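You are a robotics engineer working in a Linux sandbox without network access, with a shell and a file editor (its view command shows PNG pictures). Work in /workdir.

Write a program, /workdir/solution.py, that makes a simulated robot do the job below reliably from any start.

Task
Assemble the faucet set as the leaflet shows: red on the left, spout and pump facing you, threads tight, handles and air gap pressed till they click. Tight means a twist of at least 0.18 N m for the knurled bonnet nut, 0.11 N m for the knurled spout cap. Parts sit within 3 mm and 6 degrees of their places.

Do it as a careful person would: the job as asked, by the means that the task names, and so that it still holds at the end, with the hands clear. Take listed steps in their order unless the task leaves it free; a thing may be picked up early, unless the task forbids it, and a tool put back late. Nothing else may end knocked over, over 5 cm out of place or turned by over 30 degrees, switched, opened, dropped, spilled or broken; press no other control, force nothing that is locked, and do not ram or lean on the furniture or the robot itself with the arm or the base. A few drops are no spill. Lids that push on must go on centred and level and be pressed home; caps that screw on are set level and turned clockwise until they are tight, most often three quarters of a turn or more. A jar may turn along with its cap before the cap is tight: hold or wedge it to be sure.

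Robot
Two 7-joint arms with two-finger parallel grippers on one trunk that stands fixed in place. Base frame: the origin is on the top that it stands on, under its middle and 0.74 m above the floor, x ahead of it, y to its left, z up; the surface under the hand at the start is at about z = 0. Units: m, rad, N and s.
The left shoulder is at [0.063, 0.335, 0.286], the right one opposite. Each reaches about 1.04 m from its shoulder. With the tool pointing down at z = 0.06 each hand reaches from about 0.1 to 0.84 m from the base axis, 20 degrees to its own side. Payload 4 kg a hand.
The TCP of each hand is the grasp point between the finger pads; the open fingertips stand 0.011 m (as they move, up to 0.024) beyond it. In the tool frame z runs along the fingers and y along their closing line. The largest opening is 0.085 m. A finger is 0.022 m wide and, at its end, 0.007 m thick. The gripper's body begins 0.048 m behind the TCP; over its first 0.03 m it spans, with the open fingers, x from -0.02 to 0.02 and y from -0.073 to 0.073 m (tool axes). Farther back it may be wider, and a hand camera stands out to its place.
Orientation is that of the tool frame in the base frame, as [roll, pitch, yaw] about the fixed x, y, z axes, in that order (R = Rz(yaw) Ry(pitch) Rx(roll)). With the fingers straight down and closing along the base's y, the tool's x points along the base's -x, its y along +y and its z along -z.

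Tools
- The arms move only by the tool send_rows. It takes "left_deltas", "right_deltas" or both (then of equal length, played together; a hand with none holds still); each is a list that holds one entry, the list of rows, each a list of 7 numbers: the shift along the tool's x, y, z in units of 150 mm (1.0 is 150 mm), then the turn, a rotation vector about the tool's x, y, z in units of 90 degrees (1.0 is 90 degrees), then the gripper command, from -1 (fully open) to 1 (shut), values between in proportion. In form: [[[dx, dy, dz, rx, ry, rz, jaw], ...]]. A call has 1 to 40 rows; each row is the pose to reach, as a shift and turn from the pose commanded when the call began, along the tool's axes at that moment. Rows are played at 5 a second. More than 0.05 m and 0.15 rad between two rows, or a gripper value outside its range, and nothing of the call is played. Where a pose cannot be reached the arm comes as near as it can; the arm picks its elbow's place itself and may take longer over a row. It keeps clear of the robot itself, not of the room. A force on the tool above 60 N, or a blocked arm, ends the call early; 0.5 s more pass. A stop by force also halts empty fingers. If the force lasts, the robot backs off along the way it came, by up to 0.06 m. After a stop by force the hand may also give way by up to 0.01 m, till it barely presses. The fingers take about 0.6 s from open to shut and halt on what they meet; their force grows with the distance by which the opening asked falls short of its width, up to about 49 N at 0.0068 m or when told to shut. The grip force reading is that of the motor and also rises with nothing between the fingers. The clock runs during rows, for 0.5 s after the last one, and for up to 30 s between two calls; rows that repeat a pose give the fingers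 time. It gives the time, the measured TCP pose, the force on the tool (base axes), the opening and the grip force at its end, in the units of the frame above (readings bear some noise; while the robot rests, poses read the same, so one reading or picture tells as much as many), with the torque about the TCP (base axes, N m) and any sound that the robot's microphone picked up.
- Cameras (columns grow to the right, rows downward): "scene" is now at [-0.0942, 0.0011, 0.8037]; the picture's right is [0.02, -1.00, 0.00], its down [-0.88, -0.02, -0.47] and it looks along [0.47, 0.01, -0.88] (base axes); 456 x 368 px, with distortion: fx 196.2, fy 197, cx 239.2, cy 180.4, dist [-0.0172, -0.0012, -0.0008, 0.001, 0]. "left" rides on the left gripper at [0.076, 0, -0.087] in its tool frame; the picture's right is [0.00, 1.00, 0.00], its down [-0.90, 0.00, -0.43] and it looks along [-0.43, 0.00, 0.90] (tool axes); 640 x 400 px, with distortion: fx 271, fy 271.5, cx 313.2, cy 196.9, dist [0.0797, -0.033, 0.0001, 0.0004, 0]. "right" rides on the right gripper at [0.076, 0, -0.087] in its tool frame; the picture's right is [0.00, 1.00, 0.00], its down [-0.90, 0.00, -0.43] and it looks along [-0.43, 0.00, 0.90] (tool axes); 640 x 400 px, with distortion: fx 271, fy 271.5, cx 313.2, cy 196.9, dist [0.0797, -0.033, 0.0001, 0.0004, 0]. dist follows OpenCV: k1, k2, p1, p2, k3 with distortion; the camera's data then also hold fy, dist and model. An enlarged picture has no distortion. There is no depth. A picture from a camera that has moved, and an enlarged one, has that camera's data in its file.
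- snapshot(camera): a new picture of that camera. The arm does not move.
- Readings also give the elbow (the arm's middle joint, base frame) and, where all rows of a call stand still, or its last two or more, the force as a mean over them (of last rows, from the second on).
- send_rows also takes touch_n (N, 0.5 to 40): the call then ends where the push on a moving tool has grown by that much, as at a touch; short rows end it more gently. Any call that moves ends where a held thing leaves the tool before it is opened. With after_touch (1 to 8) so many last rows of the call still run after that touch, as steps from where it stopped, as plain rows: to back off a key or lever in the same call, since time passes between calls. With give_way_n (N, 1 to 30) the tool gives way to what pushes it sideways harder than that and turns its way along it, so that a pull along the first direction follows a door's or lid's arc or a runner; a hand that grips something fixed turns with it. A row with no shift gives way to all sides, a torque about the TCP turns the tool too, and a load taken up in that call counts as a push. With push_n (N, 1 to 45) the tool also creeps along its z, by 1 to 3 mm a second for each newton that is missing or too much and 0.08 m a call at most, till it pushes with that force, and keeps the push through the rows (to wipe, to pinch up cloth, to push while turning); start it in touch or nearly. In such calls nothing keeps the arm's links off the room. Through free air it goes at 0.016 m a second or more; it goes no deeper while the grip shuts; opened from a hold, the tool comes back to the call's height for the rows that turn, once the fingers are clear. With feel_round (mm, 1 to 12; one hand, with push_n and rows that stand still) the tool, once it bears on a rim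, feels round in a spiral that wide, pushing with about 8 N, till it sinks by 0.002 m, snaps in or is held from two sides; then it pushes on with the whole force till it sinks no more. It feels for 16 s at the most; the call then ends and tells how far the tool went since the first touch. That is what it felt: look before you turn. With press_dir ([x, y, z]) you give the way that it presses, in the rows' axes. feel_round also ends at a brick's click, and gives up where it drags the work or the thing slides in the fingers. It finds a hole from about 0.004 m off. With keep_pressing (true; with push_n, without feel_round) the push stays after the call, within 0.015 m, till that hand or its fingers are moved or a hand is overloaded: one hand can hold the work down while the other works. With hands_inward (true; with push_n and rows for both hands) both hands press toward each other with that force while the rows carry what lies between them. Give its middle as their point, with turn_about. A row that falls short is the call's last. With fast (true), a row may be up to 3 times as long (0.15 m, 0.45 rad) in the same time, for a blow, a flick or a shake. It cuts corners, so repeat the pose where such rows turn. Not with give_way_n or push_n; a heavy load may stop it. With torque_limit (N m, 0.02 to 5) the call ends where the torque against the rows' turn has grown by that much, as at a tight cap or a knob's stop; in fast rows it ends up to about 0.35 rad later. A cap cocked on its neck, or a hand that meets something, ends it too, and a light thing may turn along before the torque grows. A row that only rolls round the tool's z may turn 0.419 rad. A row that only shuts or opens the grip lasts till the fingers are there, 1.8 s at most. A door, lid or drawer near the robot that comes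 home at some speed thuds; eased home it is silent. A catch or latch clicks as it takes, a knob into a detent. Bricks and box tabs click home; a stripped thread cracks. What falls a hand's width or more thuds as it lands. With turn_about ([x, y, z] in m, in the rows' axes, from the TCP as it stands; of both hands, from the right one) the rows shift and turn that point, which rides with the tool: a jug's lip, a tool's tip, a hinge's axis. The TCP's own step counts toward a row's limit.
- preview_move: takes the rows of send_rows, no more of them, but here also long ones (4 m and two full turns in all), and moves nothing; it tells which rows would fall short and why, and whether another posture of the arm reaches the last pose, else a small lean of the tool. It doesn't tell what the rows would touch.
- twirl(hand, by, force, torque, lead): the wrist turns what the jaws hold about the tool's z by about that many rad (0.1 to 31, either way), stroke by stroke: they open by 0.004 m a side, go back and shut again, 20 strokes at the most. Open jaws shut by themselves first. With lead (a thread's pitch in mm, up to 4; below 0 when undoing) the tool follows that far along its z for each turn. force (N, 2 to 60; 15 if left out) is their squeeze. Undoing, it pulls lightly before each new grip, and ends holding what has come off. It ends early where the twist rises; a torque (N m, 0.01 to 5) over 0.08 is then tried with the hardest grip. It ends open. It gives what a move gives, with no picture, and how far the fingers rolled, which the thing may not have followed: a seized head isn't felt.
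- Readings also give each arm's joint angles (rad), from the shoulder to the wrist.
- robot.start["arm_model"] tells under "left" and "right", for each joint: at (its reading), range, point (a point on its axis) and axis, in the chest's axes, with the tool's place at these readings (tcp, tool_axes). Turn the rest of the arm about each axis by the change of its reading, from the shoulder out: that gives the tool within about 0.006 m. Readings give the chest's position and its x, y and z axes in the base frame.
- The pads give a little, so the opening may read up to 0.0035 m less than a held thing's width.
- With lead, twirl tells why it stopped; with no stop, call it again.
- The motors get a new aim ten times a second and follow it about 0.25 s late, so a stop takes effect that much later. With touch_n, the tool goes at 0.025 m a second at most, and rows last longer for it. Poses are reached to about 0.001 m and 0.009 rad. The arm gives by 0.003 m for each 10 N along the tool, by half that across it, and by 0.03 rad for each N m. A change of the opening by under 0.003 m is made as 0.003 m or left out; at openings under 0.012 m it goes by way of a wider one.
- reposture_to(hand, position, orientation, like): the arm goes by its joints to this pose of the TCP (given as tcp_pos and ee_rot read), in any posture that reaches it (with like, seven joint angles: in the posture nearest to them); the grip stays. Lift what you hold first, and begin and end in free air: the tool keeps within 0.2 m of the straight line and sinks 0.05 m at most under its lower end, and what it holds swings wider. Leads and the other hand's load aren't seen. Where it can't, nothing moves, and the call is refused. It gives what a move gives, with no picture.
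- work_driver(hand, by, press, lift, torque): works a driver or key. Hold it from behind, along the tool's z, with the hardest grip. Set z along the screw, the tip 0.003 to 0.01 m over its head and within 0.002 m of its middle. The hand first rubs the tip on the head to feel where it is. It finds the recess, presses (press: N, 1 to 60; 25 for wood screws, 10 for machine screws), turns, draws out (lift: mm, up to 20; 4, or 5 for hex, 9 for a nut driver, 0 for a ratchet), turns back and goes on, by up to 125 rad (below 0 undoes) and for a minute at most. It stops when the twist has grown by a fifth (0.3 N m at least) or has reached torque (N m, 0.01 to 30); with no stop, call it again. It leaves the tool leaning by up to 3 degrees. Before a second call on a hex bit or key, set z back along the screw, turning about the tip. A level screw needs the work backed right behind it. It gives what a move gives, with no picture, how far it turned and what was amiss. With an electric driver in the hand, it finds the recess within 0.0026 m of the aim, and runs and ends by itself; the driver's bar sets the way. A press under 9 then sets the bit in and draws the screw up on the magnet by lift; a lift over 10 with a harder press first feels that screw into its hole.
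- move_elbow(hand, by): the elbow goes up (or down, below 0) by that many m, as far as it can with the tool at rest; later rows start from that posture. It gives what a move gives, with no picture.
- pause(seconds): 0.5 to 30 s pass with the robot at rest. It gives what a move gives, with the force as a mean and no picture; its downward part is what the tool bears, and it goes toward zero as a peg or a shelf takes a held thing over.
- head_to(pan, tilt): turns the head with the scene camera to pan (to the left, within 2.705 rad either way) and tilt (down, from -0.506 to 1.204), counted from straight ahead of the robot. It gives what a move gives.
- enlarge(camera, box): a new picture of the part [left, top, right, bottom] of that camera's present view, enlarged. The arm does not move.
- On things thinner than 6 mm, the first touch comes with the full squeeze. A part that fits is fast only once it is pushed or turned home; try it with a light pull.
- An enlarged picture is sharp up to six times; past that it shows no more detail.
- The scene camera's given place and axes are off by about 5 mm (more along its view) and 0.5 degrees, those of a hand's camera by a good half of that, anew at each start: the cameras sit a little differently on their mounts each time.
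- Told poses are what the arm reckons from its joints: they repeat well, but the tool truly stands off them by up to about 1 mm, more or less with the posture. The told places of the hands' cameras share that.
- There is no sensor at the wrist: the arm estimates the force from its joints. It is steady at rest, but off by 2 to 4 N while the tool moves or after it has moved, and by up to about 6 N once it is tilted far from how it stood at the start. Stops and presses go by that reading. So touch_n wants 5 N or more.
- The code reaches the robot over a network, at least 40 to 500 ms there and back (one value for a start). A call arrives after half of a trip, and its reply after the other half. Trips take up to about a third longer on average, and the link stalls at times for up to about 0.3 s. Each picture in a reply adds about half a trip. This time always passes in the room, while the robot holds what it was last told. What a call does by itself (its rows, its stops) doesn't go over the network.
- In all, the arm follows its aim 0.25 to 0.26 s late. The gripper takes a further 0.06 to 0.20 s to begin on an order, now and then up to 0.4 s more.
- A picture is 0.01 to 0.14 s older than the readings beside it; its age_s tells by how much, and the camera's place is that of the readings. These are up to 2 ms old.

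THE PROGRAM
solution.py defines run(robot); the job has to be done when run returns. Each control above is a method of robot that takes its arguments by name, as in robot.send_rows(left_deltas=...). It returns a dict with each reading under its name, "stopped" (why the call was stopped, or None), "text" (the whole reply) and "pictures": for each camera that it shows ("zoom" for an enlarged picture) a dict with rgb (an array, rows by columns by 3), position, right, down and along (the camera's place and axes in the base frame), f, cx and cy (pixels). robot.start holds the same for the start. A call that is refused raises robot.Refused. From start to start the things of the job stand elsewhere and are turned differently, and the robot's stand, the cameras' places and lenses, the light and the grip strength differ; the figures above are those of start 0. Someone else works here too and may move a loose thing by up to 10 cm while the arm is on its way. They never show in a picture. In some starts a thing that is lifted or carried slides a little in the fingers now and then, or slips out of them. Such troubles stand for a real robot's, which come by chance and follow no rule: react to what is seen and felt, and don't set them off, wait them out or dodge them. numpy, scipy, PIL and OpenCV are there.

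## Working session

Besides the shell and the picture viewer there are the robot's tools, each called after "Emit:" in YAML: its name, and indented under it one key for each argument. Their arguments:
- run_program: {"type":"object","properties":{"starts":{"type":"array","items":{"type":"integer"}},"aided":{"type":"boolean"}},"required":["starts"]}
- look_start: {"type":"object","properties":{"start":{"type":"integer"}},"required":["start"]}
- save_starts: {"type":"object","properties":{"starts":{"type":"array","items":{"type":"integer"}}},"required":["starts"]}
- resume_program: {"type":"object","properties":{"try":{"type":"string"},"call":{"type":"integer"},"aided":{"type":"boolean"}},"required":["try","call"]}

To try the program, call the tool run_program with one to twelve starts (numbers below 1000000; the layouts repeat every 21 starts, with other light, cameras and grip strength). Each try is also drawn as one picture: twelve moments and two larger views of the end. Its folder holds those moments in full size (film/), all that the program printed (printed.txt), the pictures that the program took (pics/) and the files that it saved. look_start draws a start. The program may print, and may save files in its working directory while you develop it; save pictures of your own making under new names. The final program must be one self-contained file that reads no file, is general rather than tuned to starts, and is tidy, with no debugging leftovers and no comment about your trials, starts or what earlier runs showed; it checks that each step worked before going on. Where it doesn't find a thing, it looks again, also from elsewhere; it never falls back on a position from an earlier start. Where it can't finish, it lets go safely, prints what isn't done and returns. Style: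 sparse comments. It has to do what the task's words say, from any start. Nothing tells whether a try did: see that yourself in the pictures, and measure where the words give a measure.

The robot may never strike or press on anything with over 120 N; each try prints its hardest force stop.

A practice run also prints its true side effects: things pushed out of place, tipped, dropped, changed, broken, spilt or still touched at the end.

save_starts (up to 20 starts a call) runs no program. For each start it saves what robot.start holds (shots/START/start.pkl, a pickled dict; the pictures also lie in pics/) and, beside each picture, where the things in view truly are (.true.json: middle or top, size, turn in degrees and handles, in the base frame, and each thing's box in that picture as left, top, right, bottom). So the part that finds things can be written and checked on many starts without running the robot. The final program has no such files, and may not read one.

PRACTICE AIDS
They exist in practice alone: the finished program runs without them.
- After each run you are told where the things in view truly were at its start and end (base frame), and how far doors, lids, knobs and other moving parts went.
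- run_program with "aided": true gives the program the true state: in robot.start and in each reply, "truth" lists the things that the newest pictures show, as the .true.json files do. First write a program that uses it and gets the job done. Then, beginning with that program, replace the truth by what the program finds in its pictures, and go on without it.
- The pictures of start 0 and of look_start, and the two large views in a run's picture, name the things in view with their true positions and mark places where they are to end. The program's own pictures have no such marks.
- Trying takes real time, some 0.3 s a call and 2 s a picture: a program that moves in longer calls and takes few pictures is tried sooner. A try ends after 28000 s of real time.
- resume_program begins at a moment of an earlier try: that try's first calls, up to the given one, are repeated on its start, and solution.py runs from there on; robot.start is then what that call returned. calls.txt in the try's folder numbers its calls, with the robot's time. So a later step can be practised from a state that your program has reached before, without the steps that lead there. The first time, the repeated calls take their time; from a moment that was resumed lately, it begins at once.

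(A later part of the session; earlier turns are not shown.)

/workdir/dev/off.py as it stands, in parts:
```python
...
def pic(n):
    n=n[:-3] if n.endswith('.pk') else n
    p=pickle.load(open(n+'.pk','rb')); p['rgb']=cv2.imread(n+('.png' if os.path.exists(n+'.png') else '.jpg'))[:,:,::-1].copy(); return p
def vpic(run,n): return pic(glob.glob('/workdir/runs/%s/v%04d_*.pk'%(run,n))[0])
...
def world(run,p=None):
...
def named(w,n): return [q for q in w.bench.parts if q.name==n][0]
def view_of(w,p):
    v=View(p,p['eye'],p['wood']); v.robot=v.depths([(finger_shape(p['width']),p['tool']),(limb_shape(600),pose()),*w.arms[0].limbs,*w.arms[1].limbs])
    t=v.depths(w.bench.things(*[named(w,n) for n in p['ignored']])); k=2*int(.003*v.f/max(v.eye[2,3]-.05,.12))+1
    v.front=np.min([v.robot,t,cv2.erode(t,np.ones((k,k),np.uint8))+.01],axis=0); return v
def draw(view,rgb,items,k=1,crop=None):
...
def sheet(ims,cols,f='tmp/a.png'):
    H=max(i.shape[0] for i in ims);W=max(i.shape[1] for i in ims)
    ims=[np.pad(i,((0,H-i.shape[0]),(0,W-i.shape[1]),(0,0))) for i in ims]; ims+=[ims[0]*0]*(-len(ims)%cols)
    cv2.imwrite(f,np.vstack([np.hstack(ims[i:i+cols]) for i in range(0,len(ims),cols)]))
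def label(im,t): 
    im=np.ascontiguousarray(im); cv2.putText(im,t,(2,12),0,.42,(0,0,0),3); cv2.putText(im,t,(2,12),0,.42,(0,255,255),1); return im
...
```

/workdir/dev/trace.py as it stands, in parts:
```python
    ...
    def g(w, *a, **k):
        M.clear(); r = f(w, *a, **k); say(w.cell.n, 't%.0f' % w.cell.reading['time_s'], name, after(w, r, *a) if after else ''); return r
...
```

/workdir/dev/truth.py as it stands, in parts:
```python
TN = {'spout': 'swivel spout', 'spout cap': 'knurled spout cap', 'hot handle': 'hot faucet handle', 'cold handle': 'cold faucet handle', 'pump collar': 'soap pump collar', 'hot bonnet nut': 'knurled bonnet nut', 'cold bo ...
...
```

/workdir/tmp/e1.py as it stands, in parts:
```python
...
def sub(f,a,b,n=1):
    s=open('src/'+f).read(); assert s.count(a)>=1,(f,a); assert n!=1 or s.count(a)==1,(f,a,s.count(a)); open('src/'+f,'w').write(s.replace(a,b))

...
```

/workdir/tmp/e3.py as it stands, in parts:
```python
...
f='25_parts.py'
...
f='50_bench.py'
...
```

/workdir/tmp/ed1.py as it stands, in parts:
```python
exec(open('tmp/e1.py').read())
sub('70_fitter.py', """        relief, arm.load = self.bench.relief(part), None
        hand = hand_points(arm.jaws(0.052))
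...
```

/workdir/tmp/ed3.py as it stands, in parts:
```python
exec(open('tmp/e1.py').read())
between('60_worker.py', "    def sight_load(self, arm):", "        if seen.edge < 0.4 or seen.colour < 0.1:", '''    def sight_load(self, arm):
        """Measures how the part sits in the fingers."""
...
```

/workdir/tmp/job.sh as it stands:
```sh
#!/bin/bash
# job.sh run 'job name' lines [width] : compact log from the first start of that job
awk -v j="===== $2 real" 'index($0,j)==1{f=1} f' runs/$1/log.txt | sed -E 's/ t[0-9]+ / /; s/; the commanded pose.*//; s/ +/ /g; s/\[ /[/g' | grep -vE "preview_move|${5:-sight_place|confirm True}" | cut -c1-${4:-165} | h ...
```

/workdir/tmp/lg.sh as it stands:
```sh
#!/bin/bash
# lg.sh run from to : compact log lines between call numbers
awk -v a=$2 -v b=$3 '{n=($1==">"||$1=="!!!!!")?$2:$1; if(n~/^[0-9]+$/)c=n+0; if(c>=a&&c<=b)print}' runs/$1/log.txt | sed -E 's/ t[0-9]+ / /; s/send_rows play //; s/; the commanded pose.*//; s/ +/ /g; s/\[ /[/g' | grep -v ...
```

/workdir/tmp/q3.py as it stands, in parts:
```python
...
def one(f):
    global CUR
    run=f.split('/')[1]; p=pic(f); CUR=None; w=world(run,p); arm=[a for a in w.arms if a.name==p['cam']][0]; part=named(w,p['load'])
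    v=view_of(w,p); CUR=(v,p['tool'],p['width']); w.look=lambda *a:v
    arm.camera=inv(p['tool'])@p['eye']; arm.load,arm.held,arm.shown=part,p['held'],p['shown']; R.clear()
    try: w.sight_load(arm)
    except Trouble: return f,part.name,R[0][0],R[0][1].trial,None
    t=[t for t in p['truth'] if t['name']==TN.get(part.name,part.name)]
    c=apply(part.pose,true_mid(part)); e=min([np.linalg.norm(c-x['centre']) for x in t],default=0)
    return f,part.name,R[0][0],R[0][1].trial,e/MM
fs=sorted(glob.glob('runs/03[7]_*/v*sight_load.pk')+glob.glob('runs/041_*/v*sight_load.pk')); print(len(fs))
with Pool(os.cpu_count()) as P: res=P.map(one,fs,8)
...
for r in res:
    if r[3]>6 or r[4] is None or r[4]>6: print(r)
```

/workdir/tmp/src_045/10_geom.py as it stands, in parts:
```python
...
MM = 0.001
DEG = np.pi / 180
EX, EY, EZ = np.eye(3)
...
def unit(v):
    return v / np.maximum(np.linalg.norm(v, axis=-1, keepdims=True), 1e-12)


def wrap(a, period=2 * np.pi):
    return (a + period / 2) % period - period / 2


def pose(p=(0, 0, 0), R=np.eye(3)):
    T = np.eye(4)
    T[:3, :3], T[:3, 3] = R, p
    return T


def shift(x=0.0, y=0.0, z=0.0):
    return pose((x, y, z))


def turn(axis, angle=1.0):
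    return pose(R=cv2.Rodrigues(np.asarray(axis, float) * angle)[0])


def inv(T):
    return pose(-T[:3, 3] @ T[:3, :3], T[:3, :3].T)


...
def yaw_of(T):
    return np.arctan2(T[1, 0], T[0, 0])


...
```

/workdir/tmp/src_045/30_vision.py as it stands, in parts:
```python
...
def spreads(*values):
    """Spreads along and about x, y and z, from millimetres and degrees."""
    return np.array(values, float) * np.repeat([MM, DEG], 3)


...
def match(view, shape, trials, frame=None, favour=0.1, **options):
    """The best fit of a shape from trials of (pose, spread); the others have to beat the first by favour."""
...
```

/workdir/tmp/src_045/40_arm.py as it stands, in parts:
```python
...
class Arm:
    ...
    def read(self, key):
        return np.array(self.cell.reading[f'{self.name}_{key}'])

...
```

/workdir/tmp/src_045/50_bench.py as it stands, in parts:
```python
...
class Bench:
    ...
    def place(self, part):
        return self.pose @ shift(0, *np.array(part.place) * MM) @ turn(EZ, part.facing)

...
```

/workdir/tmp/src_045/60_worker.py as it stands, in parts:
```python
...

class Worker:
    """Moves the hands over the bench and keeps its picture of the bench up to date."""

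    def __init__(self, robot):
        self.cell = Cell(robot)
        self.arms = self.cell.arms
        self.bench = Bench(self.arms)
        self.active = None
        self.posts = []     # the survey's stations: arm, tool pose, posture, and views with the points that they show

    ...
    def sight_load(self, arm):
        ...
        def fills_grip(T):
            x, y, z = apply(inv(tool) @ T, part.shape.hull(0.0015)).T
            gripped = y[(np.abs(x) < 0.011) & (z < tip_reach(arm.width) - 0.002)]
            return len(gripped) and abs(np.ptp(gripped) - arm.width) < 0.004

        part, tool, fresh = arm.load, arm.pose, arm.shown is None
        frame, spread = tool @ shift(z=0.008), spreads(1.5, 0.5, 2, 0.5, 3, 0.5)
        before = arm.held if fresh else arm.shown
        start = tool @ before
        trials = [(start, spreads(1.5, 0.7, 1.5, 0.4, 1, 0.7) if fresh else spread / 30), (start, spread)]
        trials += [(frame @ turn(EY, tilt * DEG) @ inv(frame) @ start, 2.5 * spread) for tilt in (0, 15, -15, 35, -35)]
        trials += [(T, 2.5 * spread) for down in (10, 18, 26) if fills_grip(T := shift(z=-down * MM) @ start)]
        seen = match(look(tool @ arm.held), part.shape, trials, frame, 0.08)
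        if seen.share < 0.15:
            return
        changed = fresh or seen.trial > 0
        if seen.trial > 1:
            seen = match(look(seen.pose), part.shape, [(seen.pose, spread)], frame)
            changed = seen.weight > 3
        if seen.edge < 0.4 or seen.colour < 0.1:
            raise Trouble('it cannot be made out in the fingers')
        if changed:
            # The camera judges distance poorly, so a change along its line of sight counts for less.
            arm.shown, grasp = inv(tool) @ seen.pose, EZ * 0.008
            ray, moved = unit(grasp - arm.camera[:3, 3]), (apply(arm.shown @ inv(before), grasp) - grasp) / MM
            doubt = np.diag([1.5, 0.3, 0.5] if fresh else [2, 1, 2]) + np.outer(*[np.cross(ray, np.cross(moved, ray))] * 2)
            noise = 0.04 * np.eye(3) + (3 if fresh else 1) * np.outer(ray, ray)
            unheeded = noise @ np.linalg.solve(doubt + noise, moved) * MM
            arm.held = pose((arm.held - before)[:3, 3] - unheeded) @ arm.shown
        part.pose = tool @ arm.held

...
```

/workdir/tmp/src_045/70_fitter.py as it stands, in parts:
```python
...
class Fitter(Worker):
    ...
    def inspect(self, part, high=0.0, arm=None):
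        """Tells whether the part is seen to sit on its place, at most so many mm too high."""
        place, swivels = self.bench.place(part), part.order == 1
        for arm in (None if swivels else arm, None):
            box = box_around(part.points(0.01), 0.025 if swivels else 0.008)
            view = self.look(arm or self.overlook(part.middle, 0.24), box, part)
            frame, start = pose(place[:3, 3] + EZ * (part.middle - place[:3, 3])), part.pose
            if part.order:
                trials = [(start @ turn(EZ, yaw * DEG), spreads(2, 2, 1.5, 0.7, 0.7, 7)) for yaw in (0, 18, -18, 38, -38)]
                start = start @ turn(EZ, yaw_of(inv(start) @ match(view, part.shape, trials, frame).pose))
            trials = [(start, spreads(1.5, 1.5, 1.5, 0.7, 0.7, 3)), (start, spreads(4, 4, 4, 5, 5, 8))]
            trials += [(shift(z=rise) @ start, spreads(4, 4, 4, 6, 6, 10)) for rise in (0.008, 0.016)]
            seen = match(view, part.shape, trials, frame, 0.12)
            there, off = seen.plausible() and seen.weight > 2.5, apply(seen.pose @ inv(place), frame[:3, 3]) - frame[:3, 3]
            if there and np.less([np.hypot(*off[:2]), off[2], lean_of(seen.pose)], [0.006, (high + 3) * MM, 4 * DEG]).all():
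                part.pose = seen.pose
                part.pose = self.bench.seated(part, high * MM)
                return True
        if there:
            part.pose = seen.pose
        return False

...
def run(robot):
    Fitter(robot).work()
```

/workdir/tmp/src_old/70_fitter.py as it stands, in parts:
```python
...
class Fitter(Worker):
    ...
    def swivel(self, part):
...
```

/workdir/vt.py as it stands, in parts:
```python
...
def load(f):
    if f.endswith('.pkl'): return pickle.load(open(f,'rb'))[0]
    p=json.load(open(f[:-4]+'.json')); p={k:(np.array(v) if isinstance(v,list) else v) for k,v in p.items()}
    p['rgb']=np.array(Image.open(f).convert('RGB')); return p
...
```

```bash
cd /workdir; tmp/job.sh 045_start168 'soap pump' 70 190; echo; tmp/job.sh 045_start171 'deck plate' 40 190
```

```text
===== soap pump real 1505
599 approach left w7 open 21 tilt 7 cost 15.8 0.4 seats False at [486.7 280.2 32.1] slide [0. 0. 0.]
601 reach_in miss [-0. -0.1 -0.3]
606 load w8.0 moved [4.3 -1.9 8.5] [-2.5 19.5 1.6] like 0.88 1.00 0.31 w4.9 #3 / 0.83 1.00 0.32 w4.6 #0 err[-7.6 -1.1 -0.2] lean 88/90
612 load w8.0 moved [-5.4 1.8 -10.8] [0.3 -31.9 -2.2] like 0.89 0.96 0.31 w3.8 #6 / 0.83 0.98 0.30 w3.5 #0 err[-1.6 2. -2.5] lean 91/93
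 > 616 reposture_to jump travel 
617 load w8.0 moved [-0. -0. -0.] [0. 0. 0.] like 0.87 0.98 0.30 w4.0 #0 err[-0.2 -0.2 -3.3] lean 90/92
 > 618 send_rows play line stopped in row 21 (left hand): touch
620 lay_down 
628 approach left w26 open 40 tilt 15 cost 12.0 0.0 seats True at [176.4 -92.5 31.6] slide [0. 0. 0.]
630 reach_in miss [0.2 0. -0.5]
635 load w25.6 moved [-0.3 -0. -0.1] [0. 0.5 -0.1] like 0.92 0.99 0.73 w6.6 #0 err[0.5 0.6 -0.4] lean 90/90
640 load w25.6 moved [0. -0. -0.] [0. 0. 0.] like 0.93 0.86 0.73 w7.6 #0 err[-0. 0.4 -0.4] lean 0/0
644 load w25.6 moved [0. -0. -0.] [0. 0. 0.] like 0.94 0.93 0.73 w7.0 #0 err[0.1 0.3 -0.1] lean 0/0
 feel went [0.1 -0.2 -74.7] tip 96.6 foot 34.6 F [-1.1 -3. 3.3] [30. 44. 28.]
 feel went [-0.2 0.1 -7.5] tip 89.1 foot 27.2 F [2.7 -2.3 7.3] [55. 37. -53.]
649 load w25.6 moved [0. -0. -0.] [0. 0. 0.] like 0.49 0.49 0.28 w0.4 #5 / 0.46 0.55 0.29 w0.4 #0 err[0. 1.1 -0.3] lean 0/0
649 sink True tilt 90 off [-0. -0. -7.4] F [2.7 -2.3 7.3] TRUE [27. 192. 82.] yaw 120.0 tilt 0 z [0.027, 0.136]
653 duck tilt 90 tcp z 114
 > 657 reposture_to jump travel 
658 inspect True like 0.70 1.00 1.00 w5.3 #0 / 0.72 1.00 1.00 w5.4 #0 off [-0.6 -1.1 -2.8] lean 0.1 yaw -147.3 TRUE [17. 205. 82.] yaw 149.0 tilt 0 z [0.027, 0.136]
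 > 665 send_rows play line stopped in row 11 (left hand): touch
!!!!! 665 soap pump the fingers met something on the way down
===== soap pump real 1673
671 inspect True like 0.75 1.00 1.00 w5.7 #0 / 0.76 1.00 1.00 w5.7 #0 off [-0.5 -1. -2.7] lean 0.1 yaw -145.9 TRUE [16. 205. 82.] yaw 150.0 tilt 0 z [0.027, 0.136]
 > 678 send_rows play line stopped in row 11 (left hand): touch
!!!!! 678 soap pump the fingers met something on the way down
===== soap pump real 1691
684 inspect True like 0.95 1.00 1.00 w8.0 #1 / 0.95 1.00 1.00 w8.0 #0 off [-0.3 -1. -2. ] lean 0.1 yaw -114.3 TRUE [13. 207. 82.] yaw 156.0 tilt 0 z [0.027, 0.136]
691 reach_in miss [0.2 -0. 0.2]
699 inspect True like 0.84 1.00 1.00 w7.3 #0 / 0.84 1.00 1.00 w7.3 #0 off [-0.1 -0.2 -2.3] lean 0.0 yaw -1.1 TRUE [-30. 178. 82.] yaw -90.0 tilt 0 z [0.027, 0.136]
699 guide err[-0.5 0.9 -0.5] lean 0/0
703 inspect True like 0.94 0.98 0.74 w7.0 #0 / 0.93 0.98 0.74 w7.0 #0 off [-0.4 -0.1 -1.3] lean 0.5 yaw -0.5 TRUE [-82. 1. 151.] yaw -90.0 tilt 1 z [0.101, 0.201]
===== soap pump real 1722
707 inspect True like 0.84 1.00 1.00 w7.2 #0 / 0.84 1.00 1.00 w7.2 #0 off [-0.1 -0.3 -2.2] lean 0.0 yaw -1.1 TRUE [-30. 178. 82.] yaw -90.0 tilt 0 z [0.027, 0.136]
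707 review 

===== deck plate real 485
134 approach right w56 open 70 tilt 0 cost 1.7 0.8 seats True at [219.4 131.7 23.1] slide [0. 0. 0.]
136 reach_in miss [0.4 -0.1 -0. ]
140 load w55.9 moved [0. 0. 0.] [0. 0. 0.] like 0.37 0.51 0.72 w0.7 #0 err[-4.6 49.9 0.2] lean 0/0
!!!!! 140 deck plate it cannot be made out in the fingers
144 load w55.9 moved [0. 0. 0.] [0. 0. 0.] like 0.29 0.49 0.72 w-0.2 #0 err[-0.7 49.5 0.3] lean 0/0
 > 145 send_rows play line stopped in row 23 (right hand): touch
147 lay_down 
===== deck plate real 551
160 approach right w56 open 70 tilt 0 cost 0.9 0.0 seats True at [662.2 -383.5 22.8] slide [0. 0. 0.]
162 reach_in miss [0.5 -0.4 -0.6]
166 load w55.9 moved [0.8 0.3 0.8] [-0.1 0.4 -0.2] like 0.83 0.89 0.72 w7.5 #0 err[0.4 0.2 -0.4] lean 0/0
170 load w55.9 moved [-0. -0. -0.] [0. 0. 0.] like 0.88 0.89 0.73 w8.1 #0 err[0.8 -0.6 -1.2] lean 0/1
174 load w55.9 moved [-0. -0. -0.] [0. 0. 0.] like 0.91 0.95 0.73 w8.2 #0 err[0.1 -0. -0.8] lean 0/1
178 load w55.9 moved [-0. -0. -0.] [0. 0. 0.] like 0.89 0.93 0.73 w8.2 #0 err[0.7 -0.2 -1.1] lean 0/0
182 load w55.9 moved [-0. -0. -0.] [0. 0. 0.] like 0.88 0.94 0.73 w8.1 #0 err[0.7 -0.4 -1.5] lean 0/0
 feel went [-2.4 -2. -96.6] tip 89.1 foot 85.7 F [-1.9 -2. -2.6] [39. -28. -12.]
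 > 187 send_rows play line stopped in row 2 (right hand): touch
 feel went [0.1 -0.1 -2.2] tip 86.9 foot 83.5 F [-3.2 -1.5 -2. ] [27. -46. -23.]
 push went [0.3 0. -0.4] tip 86.5 foot 83.3 F [-4.5 -3. 7.1] [-45. -63. -37.]
189 load w55.9 moved [-0. -0. -0.] [0. 0. 0.] like 0.85 0.97 0.47 w9.4 #0 err[0.5 -0.4 -0.7] lean 0/0
189 sink True tilt 1 off [0.3 -0.3 -0.6] F [-4.5 -3. 7.1] TRUE [1. 1. 94.] yaw -91.0 tilt 0 z [0.084, 0.104]
192 inspect True like 0.79 0.95 0.62 w7.3 #0 / 0.83 0.95 0.62 w7.6 #0 off [0.2 -1.5 -0.6] lean 0.3 yaw -0.9 TRUE [1. 1. 94.] yaw -91.0 tilt 0 z [0.084, 0.104]
===== hot bonnet nut real 647
200 approach right w40 open 54 tilt 15 cost 1.0 0.0 seats True at [469.6 58.4 27.6] slide [0. 0. 0.]
202 reach_in miss [-0.8 -0.2 -0.3]
206 load w40.7 moved [-0.2 0.1 0.3] [-0. -0.2 0. ] like 0.97 0.99 0.99 w8.9 #0 err[-0.2 -0.7 -0.8] lean 0/0
210 load w40.7 moved [-0. 0. 0.] [0. 0. 0.] like 0.96 0.48 0.99 w8.3 #0 err[0.3 -0. -0.3] lean 0/0
214 load w40.7 moved [-0. 0. 0.] [0. 0. 0.] like 0.96 0.59 0.99 w8.0 #0 err[0. -0.3 -0.2] lean 0/0
 > 216 send_rows play line stopped in row 23 (right hand): touch
 feel went [0.6 -0.7 -47.6] tip 120.5 foot 115.2 F [-2.8 -1.9 -0.4] [-7. -39. 8.]
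 push went [-0.1 0. 0. ] tip 120.5 foot 115.2 F [-4.4 -4.9 9. ] [-21. -33. 6.]
218 load w40.7 moved [-0. 0. 0.] [0. 0. 0.] like 0.93 0.78 0.79 w6.0 #0 err[0.6 -0.1 0.2] lean 0/0
218 sink True tilt 15 off [0.1 0.1 4.2] F [-4.4 -4.9 9. ] TRUE [0. 100. 124.] yaw 176.0 tilt 0 z [0.115, 0.134]
221 inspect True like 0.93 0.75 0.81 w7.3 #0 off [1.4 -0.3 3.4] lean 0.4 yaw 179.8 TRUE [0. 100. 125.] yaw 176.0 tilt 0 z [0.116, 0.134]
228 reach_in miss [-0.3 0.3 -0.5]
 > 229 twirl screw g fingers rolled: 17.453 | strokes: 6
 twirl went [-0.5 -0.5 -3.8] tip 120.0 F [-2. -0.6 -1.3] [0. -10. -15.]
 > 230 twirl screw g fingers rolled: 1.239 | strokes: 3 | stopped: the twist at the wrist rose to the torque asked for
 twirl went [-0.4 0.3 -0.2] tip 119.8 F [-1.7 -0.4 -0.2] [11. -24. -27.]
```

```bash
cd /workdir; grep -E "survey" runs/045_start171/log.txt | cut -c1-400; tmp/lg.sh 045_start171 120 141 XXX 200; cat > tmp/q4.py <<'EOF'
import sys
exec(open('dev/off.py').read())
ims=[]
for a in sys.argv[2:]:
    if '_start' in a: run=a; continue
    p=vpic(run,int(a)); w=world(run,p); part=named(w,p['job']); v=view_of(w,p)
    ims.append(label(draw(v,p['rgb'],[(part.shape,part.pose)] if part.pose is not None else []),run[4:]+' '+a))
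sheet(ims,int(sys.argv[1]))
EOF
(cd runs/045_start171; echo v01[23]*.pk); (cd runs/045_start168; echo v06[5-8]*.pk)
```

```text
61 t133 survey hot cartridge [ 0.1 -0.9 -0.2] lean 0/0 | cold cartridge [-1.2 -0.1 -0.1] lean 0/0 | deck plate [ 0.4 -1.7 -0. ] lean 0/0 | hot bonnet nut [ 0.6 -1.  -0. ] lean 0/0 | cold bonnet nut [-0.5 -0.8 -0. ] lean 0/0 | spout [-0.2 -0.8 -0.4] lean 3/3 | spout cap [ 0.2 -0.6  0.1] lean 0/0 | hot handle [-0.5  1.  -0.2] lean 0/0 | cold handle [ 0.1 -1.4 -0.2] lean 0/0 | air gap cap [-0.1 -0.9 
120 load w14.1 moved [-0. 0. 0.] [0. 0. 0.] like 0.99 1.00 0.50 w6.6 #0 err[-1.2 0.3 -1.3] lean 0/0
120 sink True tilt 0 off [-0.8 -0.3 -0.9] F [-4.4 3.1 8.9] TRUE [1. -100. 126.] yaw 50.0 tilt 0 z [0.094, 0.158]
123 inspect True like 0.98 0.99 0.88 w8.1 #0 off [0.2 -0.6 -0.5] lean 0.6 yaw -15.1 TRUE [1. -100. 126.] yaw 50.0 tilt 0 z [0.094, 0.158]
===== deck plate real 485
130 confirm True like 0.73 0.96 1.00 w8.9 #0 / 0.79 0.97 1.00 w9.9 #0 err[-0.2 -0.6 -0.3] lean 0/0
134 confirm True like 0.73 0.94 0.96 w8.4 #0 / 0.75 0.94 0.96 w8.6 #0 err[-0.1 -1.1 0. ] lean 0/0
134 approach right w56 open 70 tilt 0 cost 1.7 0.8 seats True at [219.4 131.7 23.1] slide [0. 0. 0.]
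136 reach_in miss [0.4 -0.1 -0. ]
140 load w55.9 moved [0. 0. 0.] [0. 0. 0.] like 0.37 0.51 0.72 w0.7 #0 err[-4.6 49.9 0.2] lean 0/0
!!!!! 140 deck plate it cannot be made out in the fingers
v0120_look.pk v0123_inspect.pk v0130_confirm.pk v0131_spot.pk v0134_confirm.pk
v0658_inspect.pk v0662_sight_place.pk v0671_inspect.pk v0675_sight_place.pk v0684_inspect.pk v0688_sight_place.pk
```

```bash
cd /workdir; python3 tmp/q4.py 2 045_start171 134 140 045_start168 658 684; grep -n "" runs/045_start171/calls.txt | sed -n 130,146p | cut -c1-200
```

```text
130:130 290.0 s enlarge
131:131 291.9 s enlarge
132:132 293.7 s send_rows
133:133 295.3 s send_rows
134:134 295.6 s enlarge
135:135 298.2 s send_rows
136:136 301.8 s send_rows
137:137 303.7 s send_rows
138:138 304.6 s send_rows
139:139 306.0 s send_rows
140:140 306.3 s enlarge
141:141 309.8 s send_rows
142:142 310.3 s preview_move
143:143 318.3 s send_rows
144:144 318.6 s enlarge
145:145 324.9 s send_rows
146:146 326.1 s send_rows
```

View /workdir/tmp/a.png

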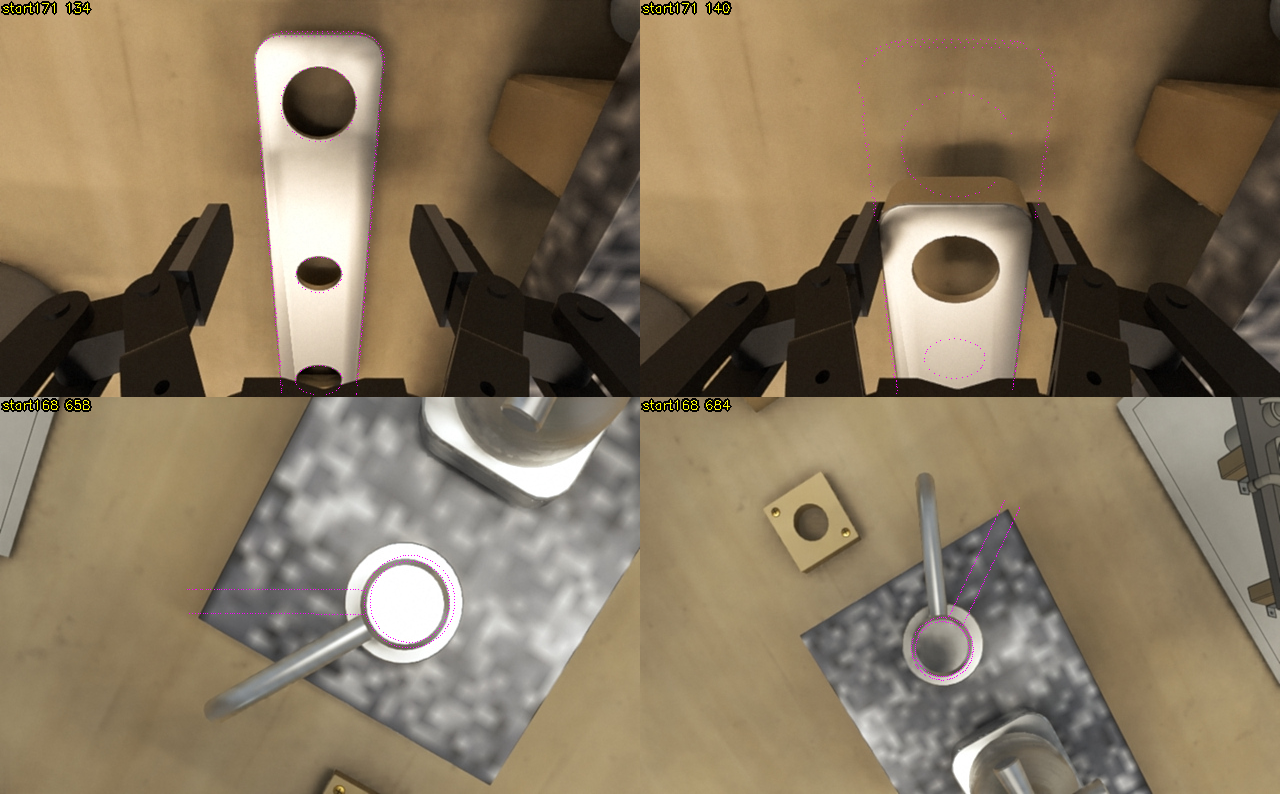

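```bash
cd /workdir; cat > tmp/ed4.py <<'EOF'
exec(open('tmp/e1.py').read())
sub('60_worker.py', """        trials += [(T, 2.5 * spread) for down in (10, 18, 26) if fills_grip(T := shift(z=-down * MM) @ start)]
""", """        slid = [shift(z=-down * MM) @ start for down in (10, 18, 26)]
        slid += [tool @ shift(way * far * MM) @ before for far in range(14, 100, 14) for way in (1, -1)]
        trials += [(T, 2.5 * spread) for T in slid if fills_grip(T)]
""")
sub('70_fitter.py', """            if part.order:
                trials = [(start @ turn(EZ, yaw * DEG), spreads(2, 2, 1.5, 0.7, 0.7, 7)) for yaw in (0, 18, -18, 38, -38)]
                start = start @ turn(EZ, yaw_of(inv(start) @ match(view, part.shape, trials, frame).pose))
""", """            if part.order:
                start = start @ turn(EZ, swivel(view, part, frame))
""")
sub('60_worker.py', """class Worker:
""", '''def swivel(view, part, frame):
    """By how much the part is turned about its own axis from where it is thought to be."""
    trials = [(part.pose @ turn(EZ, yaw * DEG), spreads(2, 2, 1.5, 0.7, 0.7, 7)) for yaw in (0, 18, -18, 38, -38)]
    seen = match(view, part.shape, trials, frame)
    if part.order == 1 and seen.merit < 0.88:
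        # The deck's speckle can pass for a thin nozzle.
        others = [match(view, part.shape, [(seen.pose @ turn(EZ, yaw * DEG), spreads(0.7, 0.7, 0.7, 0.3, 0.3, 4))], frame)
                  for yaw in range(-176, 180, 8)]
        seen = max(others, key=lambda other: other.weight)
    return yaw_of(inv(part.pose) @ seen.pose)


class Worker:
''')
EOF
python3 tmp/ed4.py
cat > tmp/q5.py <<'EOF'
import os; os.environ['OMP_NUM_THREADS']='1'
exec(open('dev/off.py').read())
from multiprocessing import Pool
def old(view,part,frame):
    trials = [(part.pose @ turn(EZ, yaw * DEG), spreads(2, 2, 1.5, 0.7, 0.7, 7)) for yaw in (0, 18, -18, 38, -38)]
    return yaw_of(inv(part.pose) @ match(view, part.shape, trials, frame).pose)
def one(f):
    run=f.split('/')[1]; p=pic(f); w=world(run,p); part=named(w,p['ignored'][0])
    t=[t for t in p['truth'] if t['name']==TN.get(part.name,part.name)]
    if not t or t[0]['tilt']>2: return []
    v=view_of(w,p); place=w.bench.place(part); true=(t[0]['yaw']-90)*DEG; out=[]
    rng=np.random.default_rng(abs(hash(f))%1000)
    for off in (0,rng.uniform(8,45)*rng.choice([-1,1])):
        part.pose=pose(place[:3,3])@turn(EZ,true+off*DEG); frame=pose(place[:3,3]+EZ*(part.middle-place[:3,3])); t0=time.time()
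        e=[wrap(off*DEG+g(v,part,frame))/DEG for g in (old,swivel)]
        out.append((f[5:],part.name,round(off),round(e[0],1),round(e[1],1),round(time.time()-t0,1)))
    return out
fs=[f for f in sorted(glob.glob('runs/037_*/v*inspect.pk')+glob.glob('runs/04[15]_*/v*inspect.pk')) if pickle.load(open(f,'rb'))['ignored'][0] in ('soap pump','spout')]; print(len(fs))
with Pool(2) as P: res=sum(P.map(one,fs,4),[])
for n in ('soap pump','spout'):
    r=[x for x in res if x[1]==n]; print(n,len(r),'old bad',sum(abs(x[3])>3 for x in r),'new bad',sum(abs(x[4])>3 for x in r),'time',np.mean([x[5] for x in r]),max(x[5] for x in r))
for x in res:
    if abs(x[4])>3: print(x)
EOF
timeout 570 python3 tmp/q5.py
```

```text
136
soap pump 142 old bad 9 new bad 0 time 1.3471830985915494 6.1
spout 114 old bad 0 new bad 0 time 1.3280701754385968 8.4
```

```bash
cd /workdir; sed -i "s#glob.glob('runs/03\[7\]_\*/v\*sight_load.pk')+glob.glob('runs/041_\*/v\*sight_load.pk')#glob.glob('runs/045_*/v*sight_load.pk')+glob.glob('runs/045_*/v*_look.pk')+glob.glob('runs/037_*/v*sight_load.pk')#" tmp/q3.py; grep -n "^fs" tmp/q3.py; time timeout 575 python3 tmp/q3.py
```

```text
18:fs=sorted(glob.glob('runs/045_*/v*sight_load.pk')+glob.glob('runs/045_*/v*_look.pk')+glob.glob('runs/037_*/v*sight_load.pk')); print(len(fs))
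1400
with slid trials 1286
('runs/037_start146/v0146_sight_load.pk', 'deck plate', 20, 7, np.float64(0.5849256238318272))
('runs/037_start154/v0616_sight_load.pk', 'soap pump', 10, 6, np.float64(12.660116021832474))
('runs/045_start168/v0606_look.pk', 'soap pump', 8, 3, np.float64(7.216049788941049))
('runs/045_start171/v0140_look.pk', 'deck plate', 20, 13, np.float64(23.5811742767478))
('runs/045_start171/v0144_look.pk', 'deck plate', 20, 13, np.float64(22.395381580799864))
real	5m45.209s
user	10m29.685s
sys	0m18.336s
```

```bash
cd /workdir; python3 - <<'EOF'
s=open('tmp/q3.py').read()
s=s.replace("    return f,part.name,R[0][0],R[0][1].trial,e/MM\n","""    before=p['held'] if p['shown'] is None else p['shown']
    u=((p['held']-before)-(arm.held-arm.shown))[:3,3] if arm.shown is not None else np.zeros(3); es=[]
    for clip in (2,3,4,6):
        back=u*(1-min(1,clip*MM/max(np.linalg.norm(u),1e-9)))
        es.append(round(min([np.linalg.norm(c+p['tool'][:3,:3]@back-x['centre']) for x in t],default=0)/MM,1))
    return f,part.name,R[0][0],R[0][1].trial,round(e/MM,1),round(np.linalg.norm(u)/MM,1),es
""").replace("if r[3]>6 or r[4] is None or r[4]>6: print(r)","if r[4] is None or r[5]>2: print(*r[:4],*map(float,r[4:6]),list(map(float,r[6])))")
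open('tmp/q3.py','w').write(s)
EOF
timeout 575 python3 tmp/q3.py
```

```text
1400
with slid trials 1286
runs/037_start150/v0215_sight_load.pk cold bonnet nut 10 0 1.1 2.1 [1.2, 1.1, 1.1, 1.1]
runs/037_start150/v0513_sight_load.pk pump collar 11 0 1.3 2.2 [1.3, 1.3, 1.3, 1.3]
runs/045_start168/v0606_look.pk soap pump 8 3 7.2 4.5 [6.6, 6.7, 7.0, 7.2]
runs/045_start171/v0140_look.pk deck plate 20 13 23.6 25.1 [1.0, 1.7, 2.6, 4.5]
runs/045_start171/v0144_look.pk deck plate 20 13 22.4 24.5 [1.7, 1.9, 2.5, 4.2]
runs/045_start173/v0565_look.pk soap pump 7 0 3.2 2.7 [2.7, 3.2, 3.2, 3.2]
runs/045_start179/v0224_look.pk cold bonnet nut 10 0 0.8 2.4 [1.2, 0.8, 0.8, 0.8]
```

```bash
cd /workdir; cat > tmp/ed5.py <<'EOF'
exec(open('tmp/e1.py').read())
sub('60_worker.py', """            unheeded = noise @ np.linalg.solve(doubt + noise, moved) * MM
""", """            unheeded = noise @ np.linalg.solve(doubt + noise, moved)
            unheeded = unit(unheeded) * min(np.linalg.norm(unheeded), 3) * MM
""")
EOF
python3 tmp/ed5.py; cp -r src tmp/src_046; ./build.sh dev/truth.py dev/trace.py dev/t6.py
```

```text
(no output)
```

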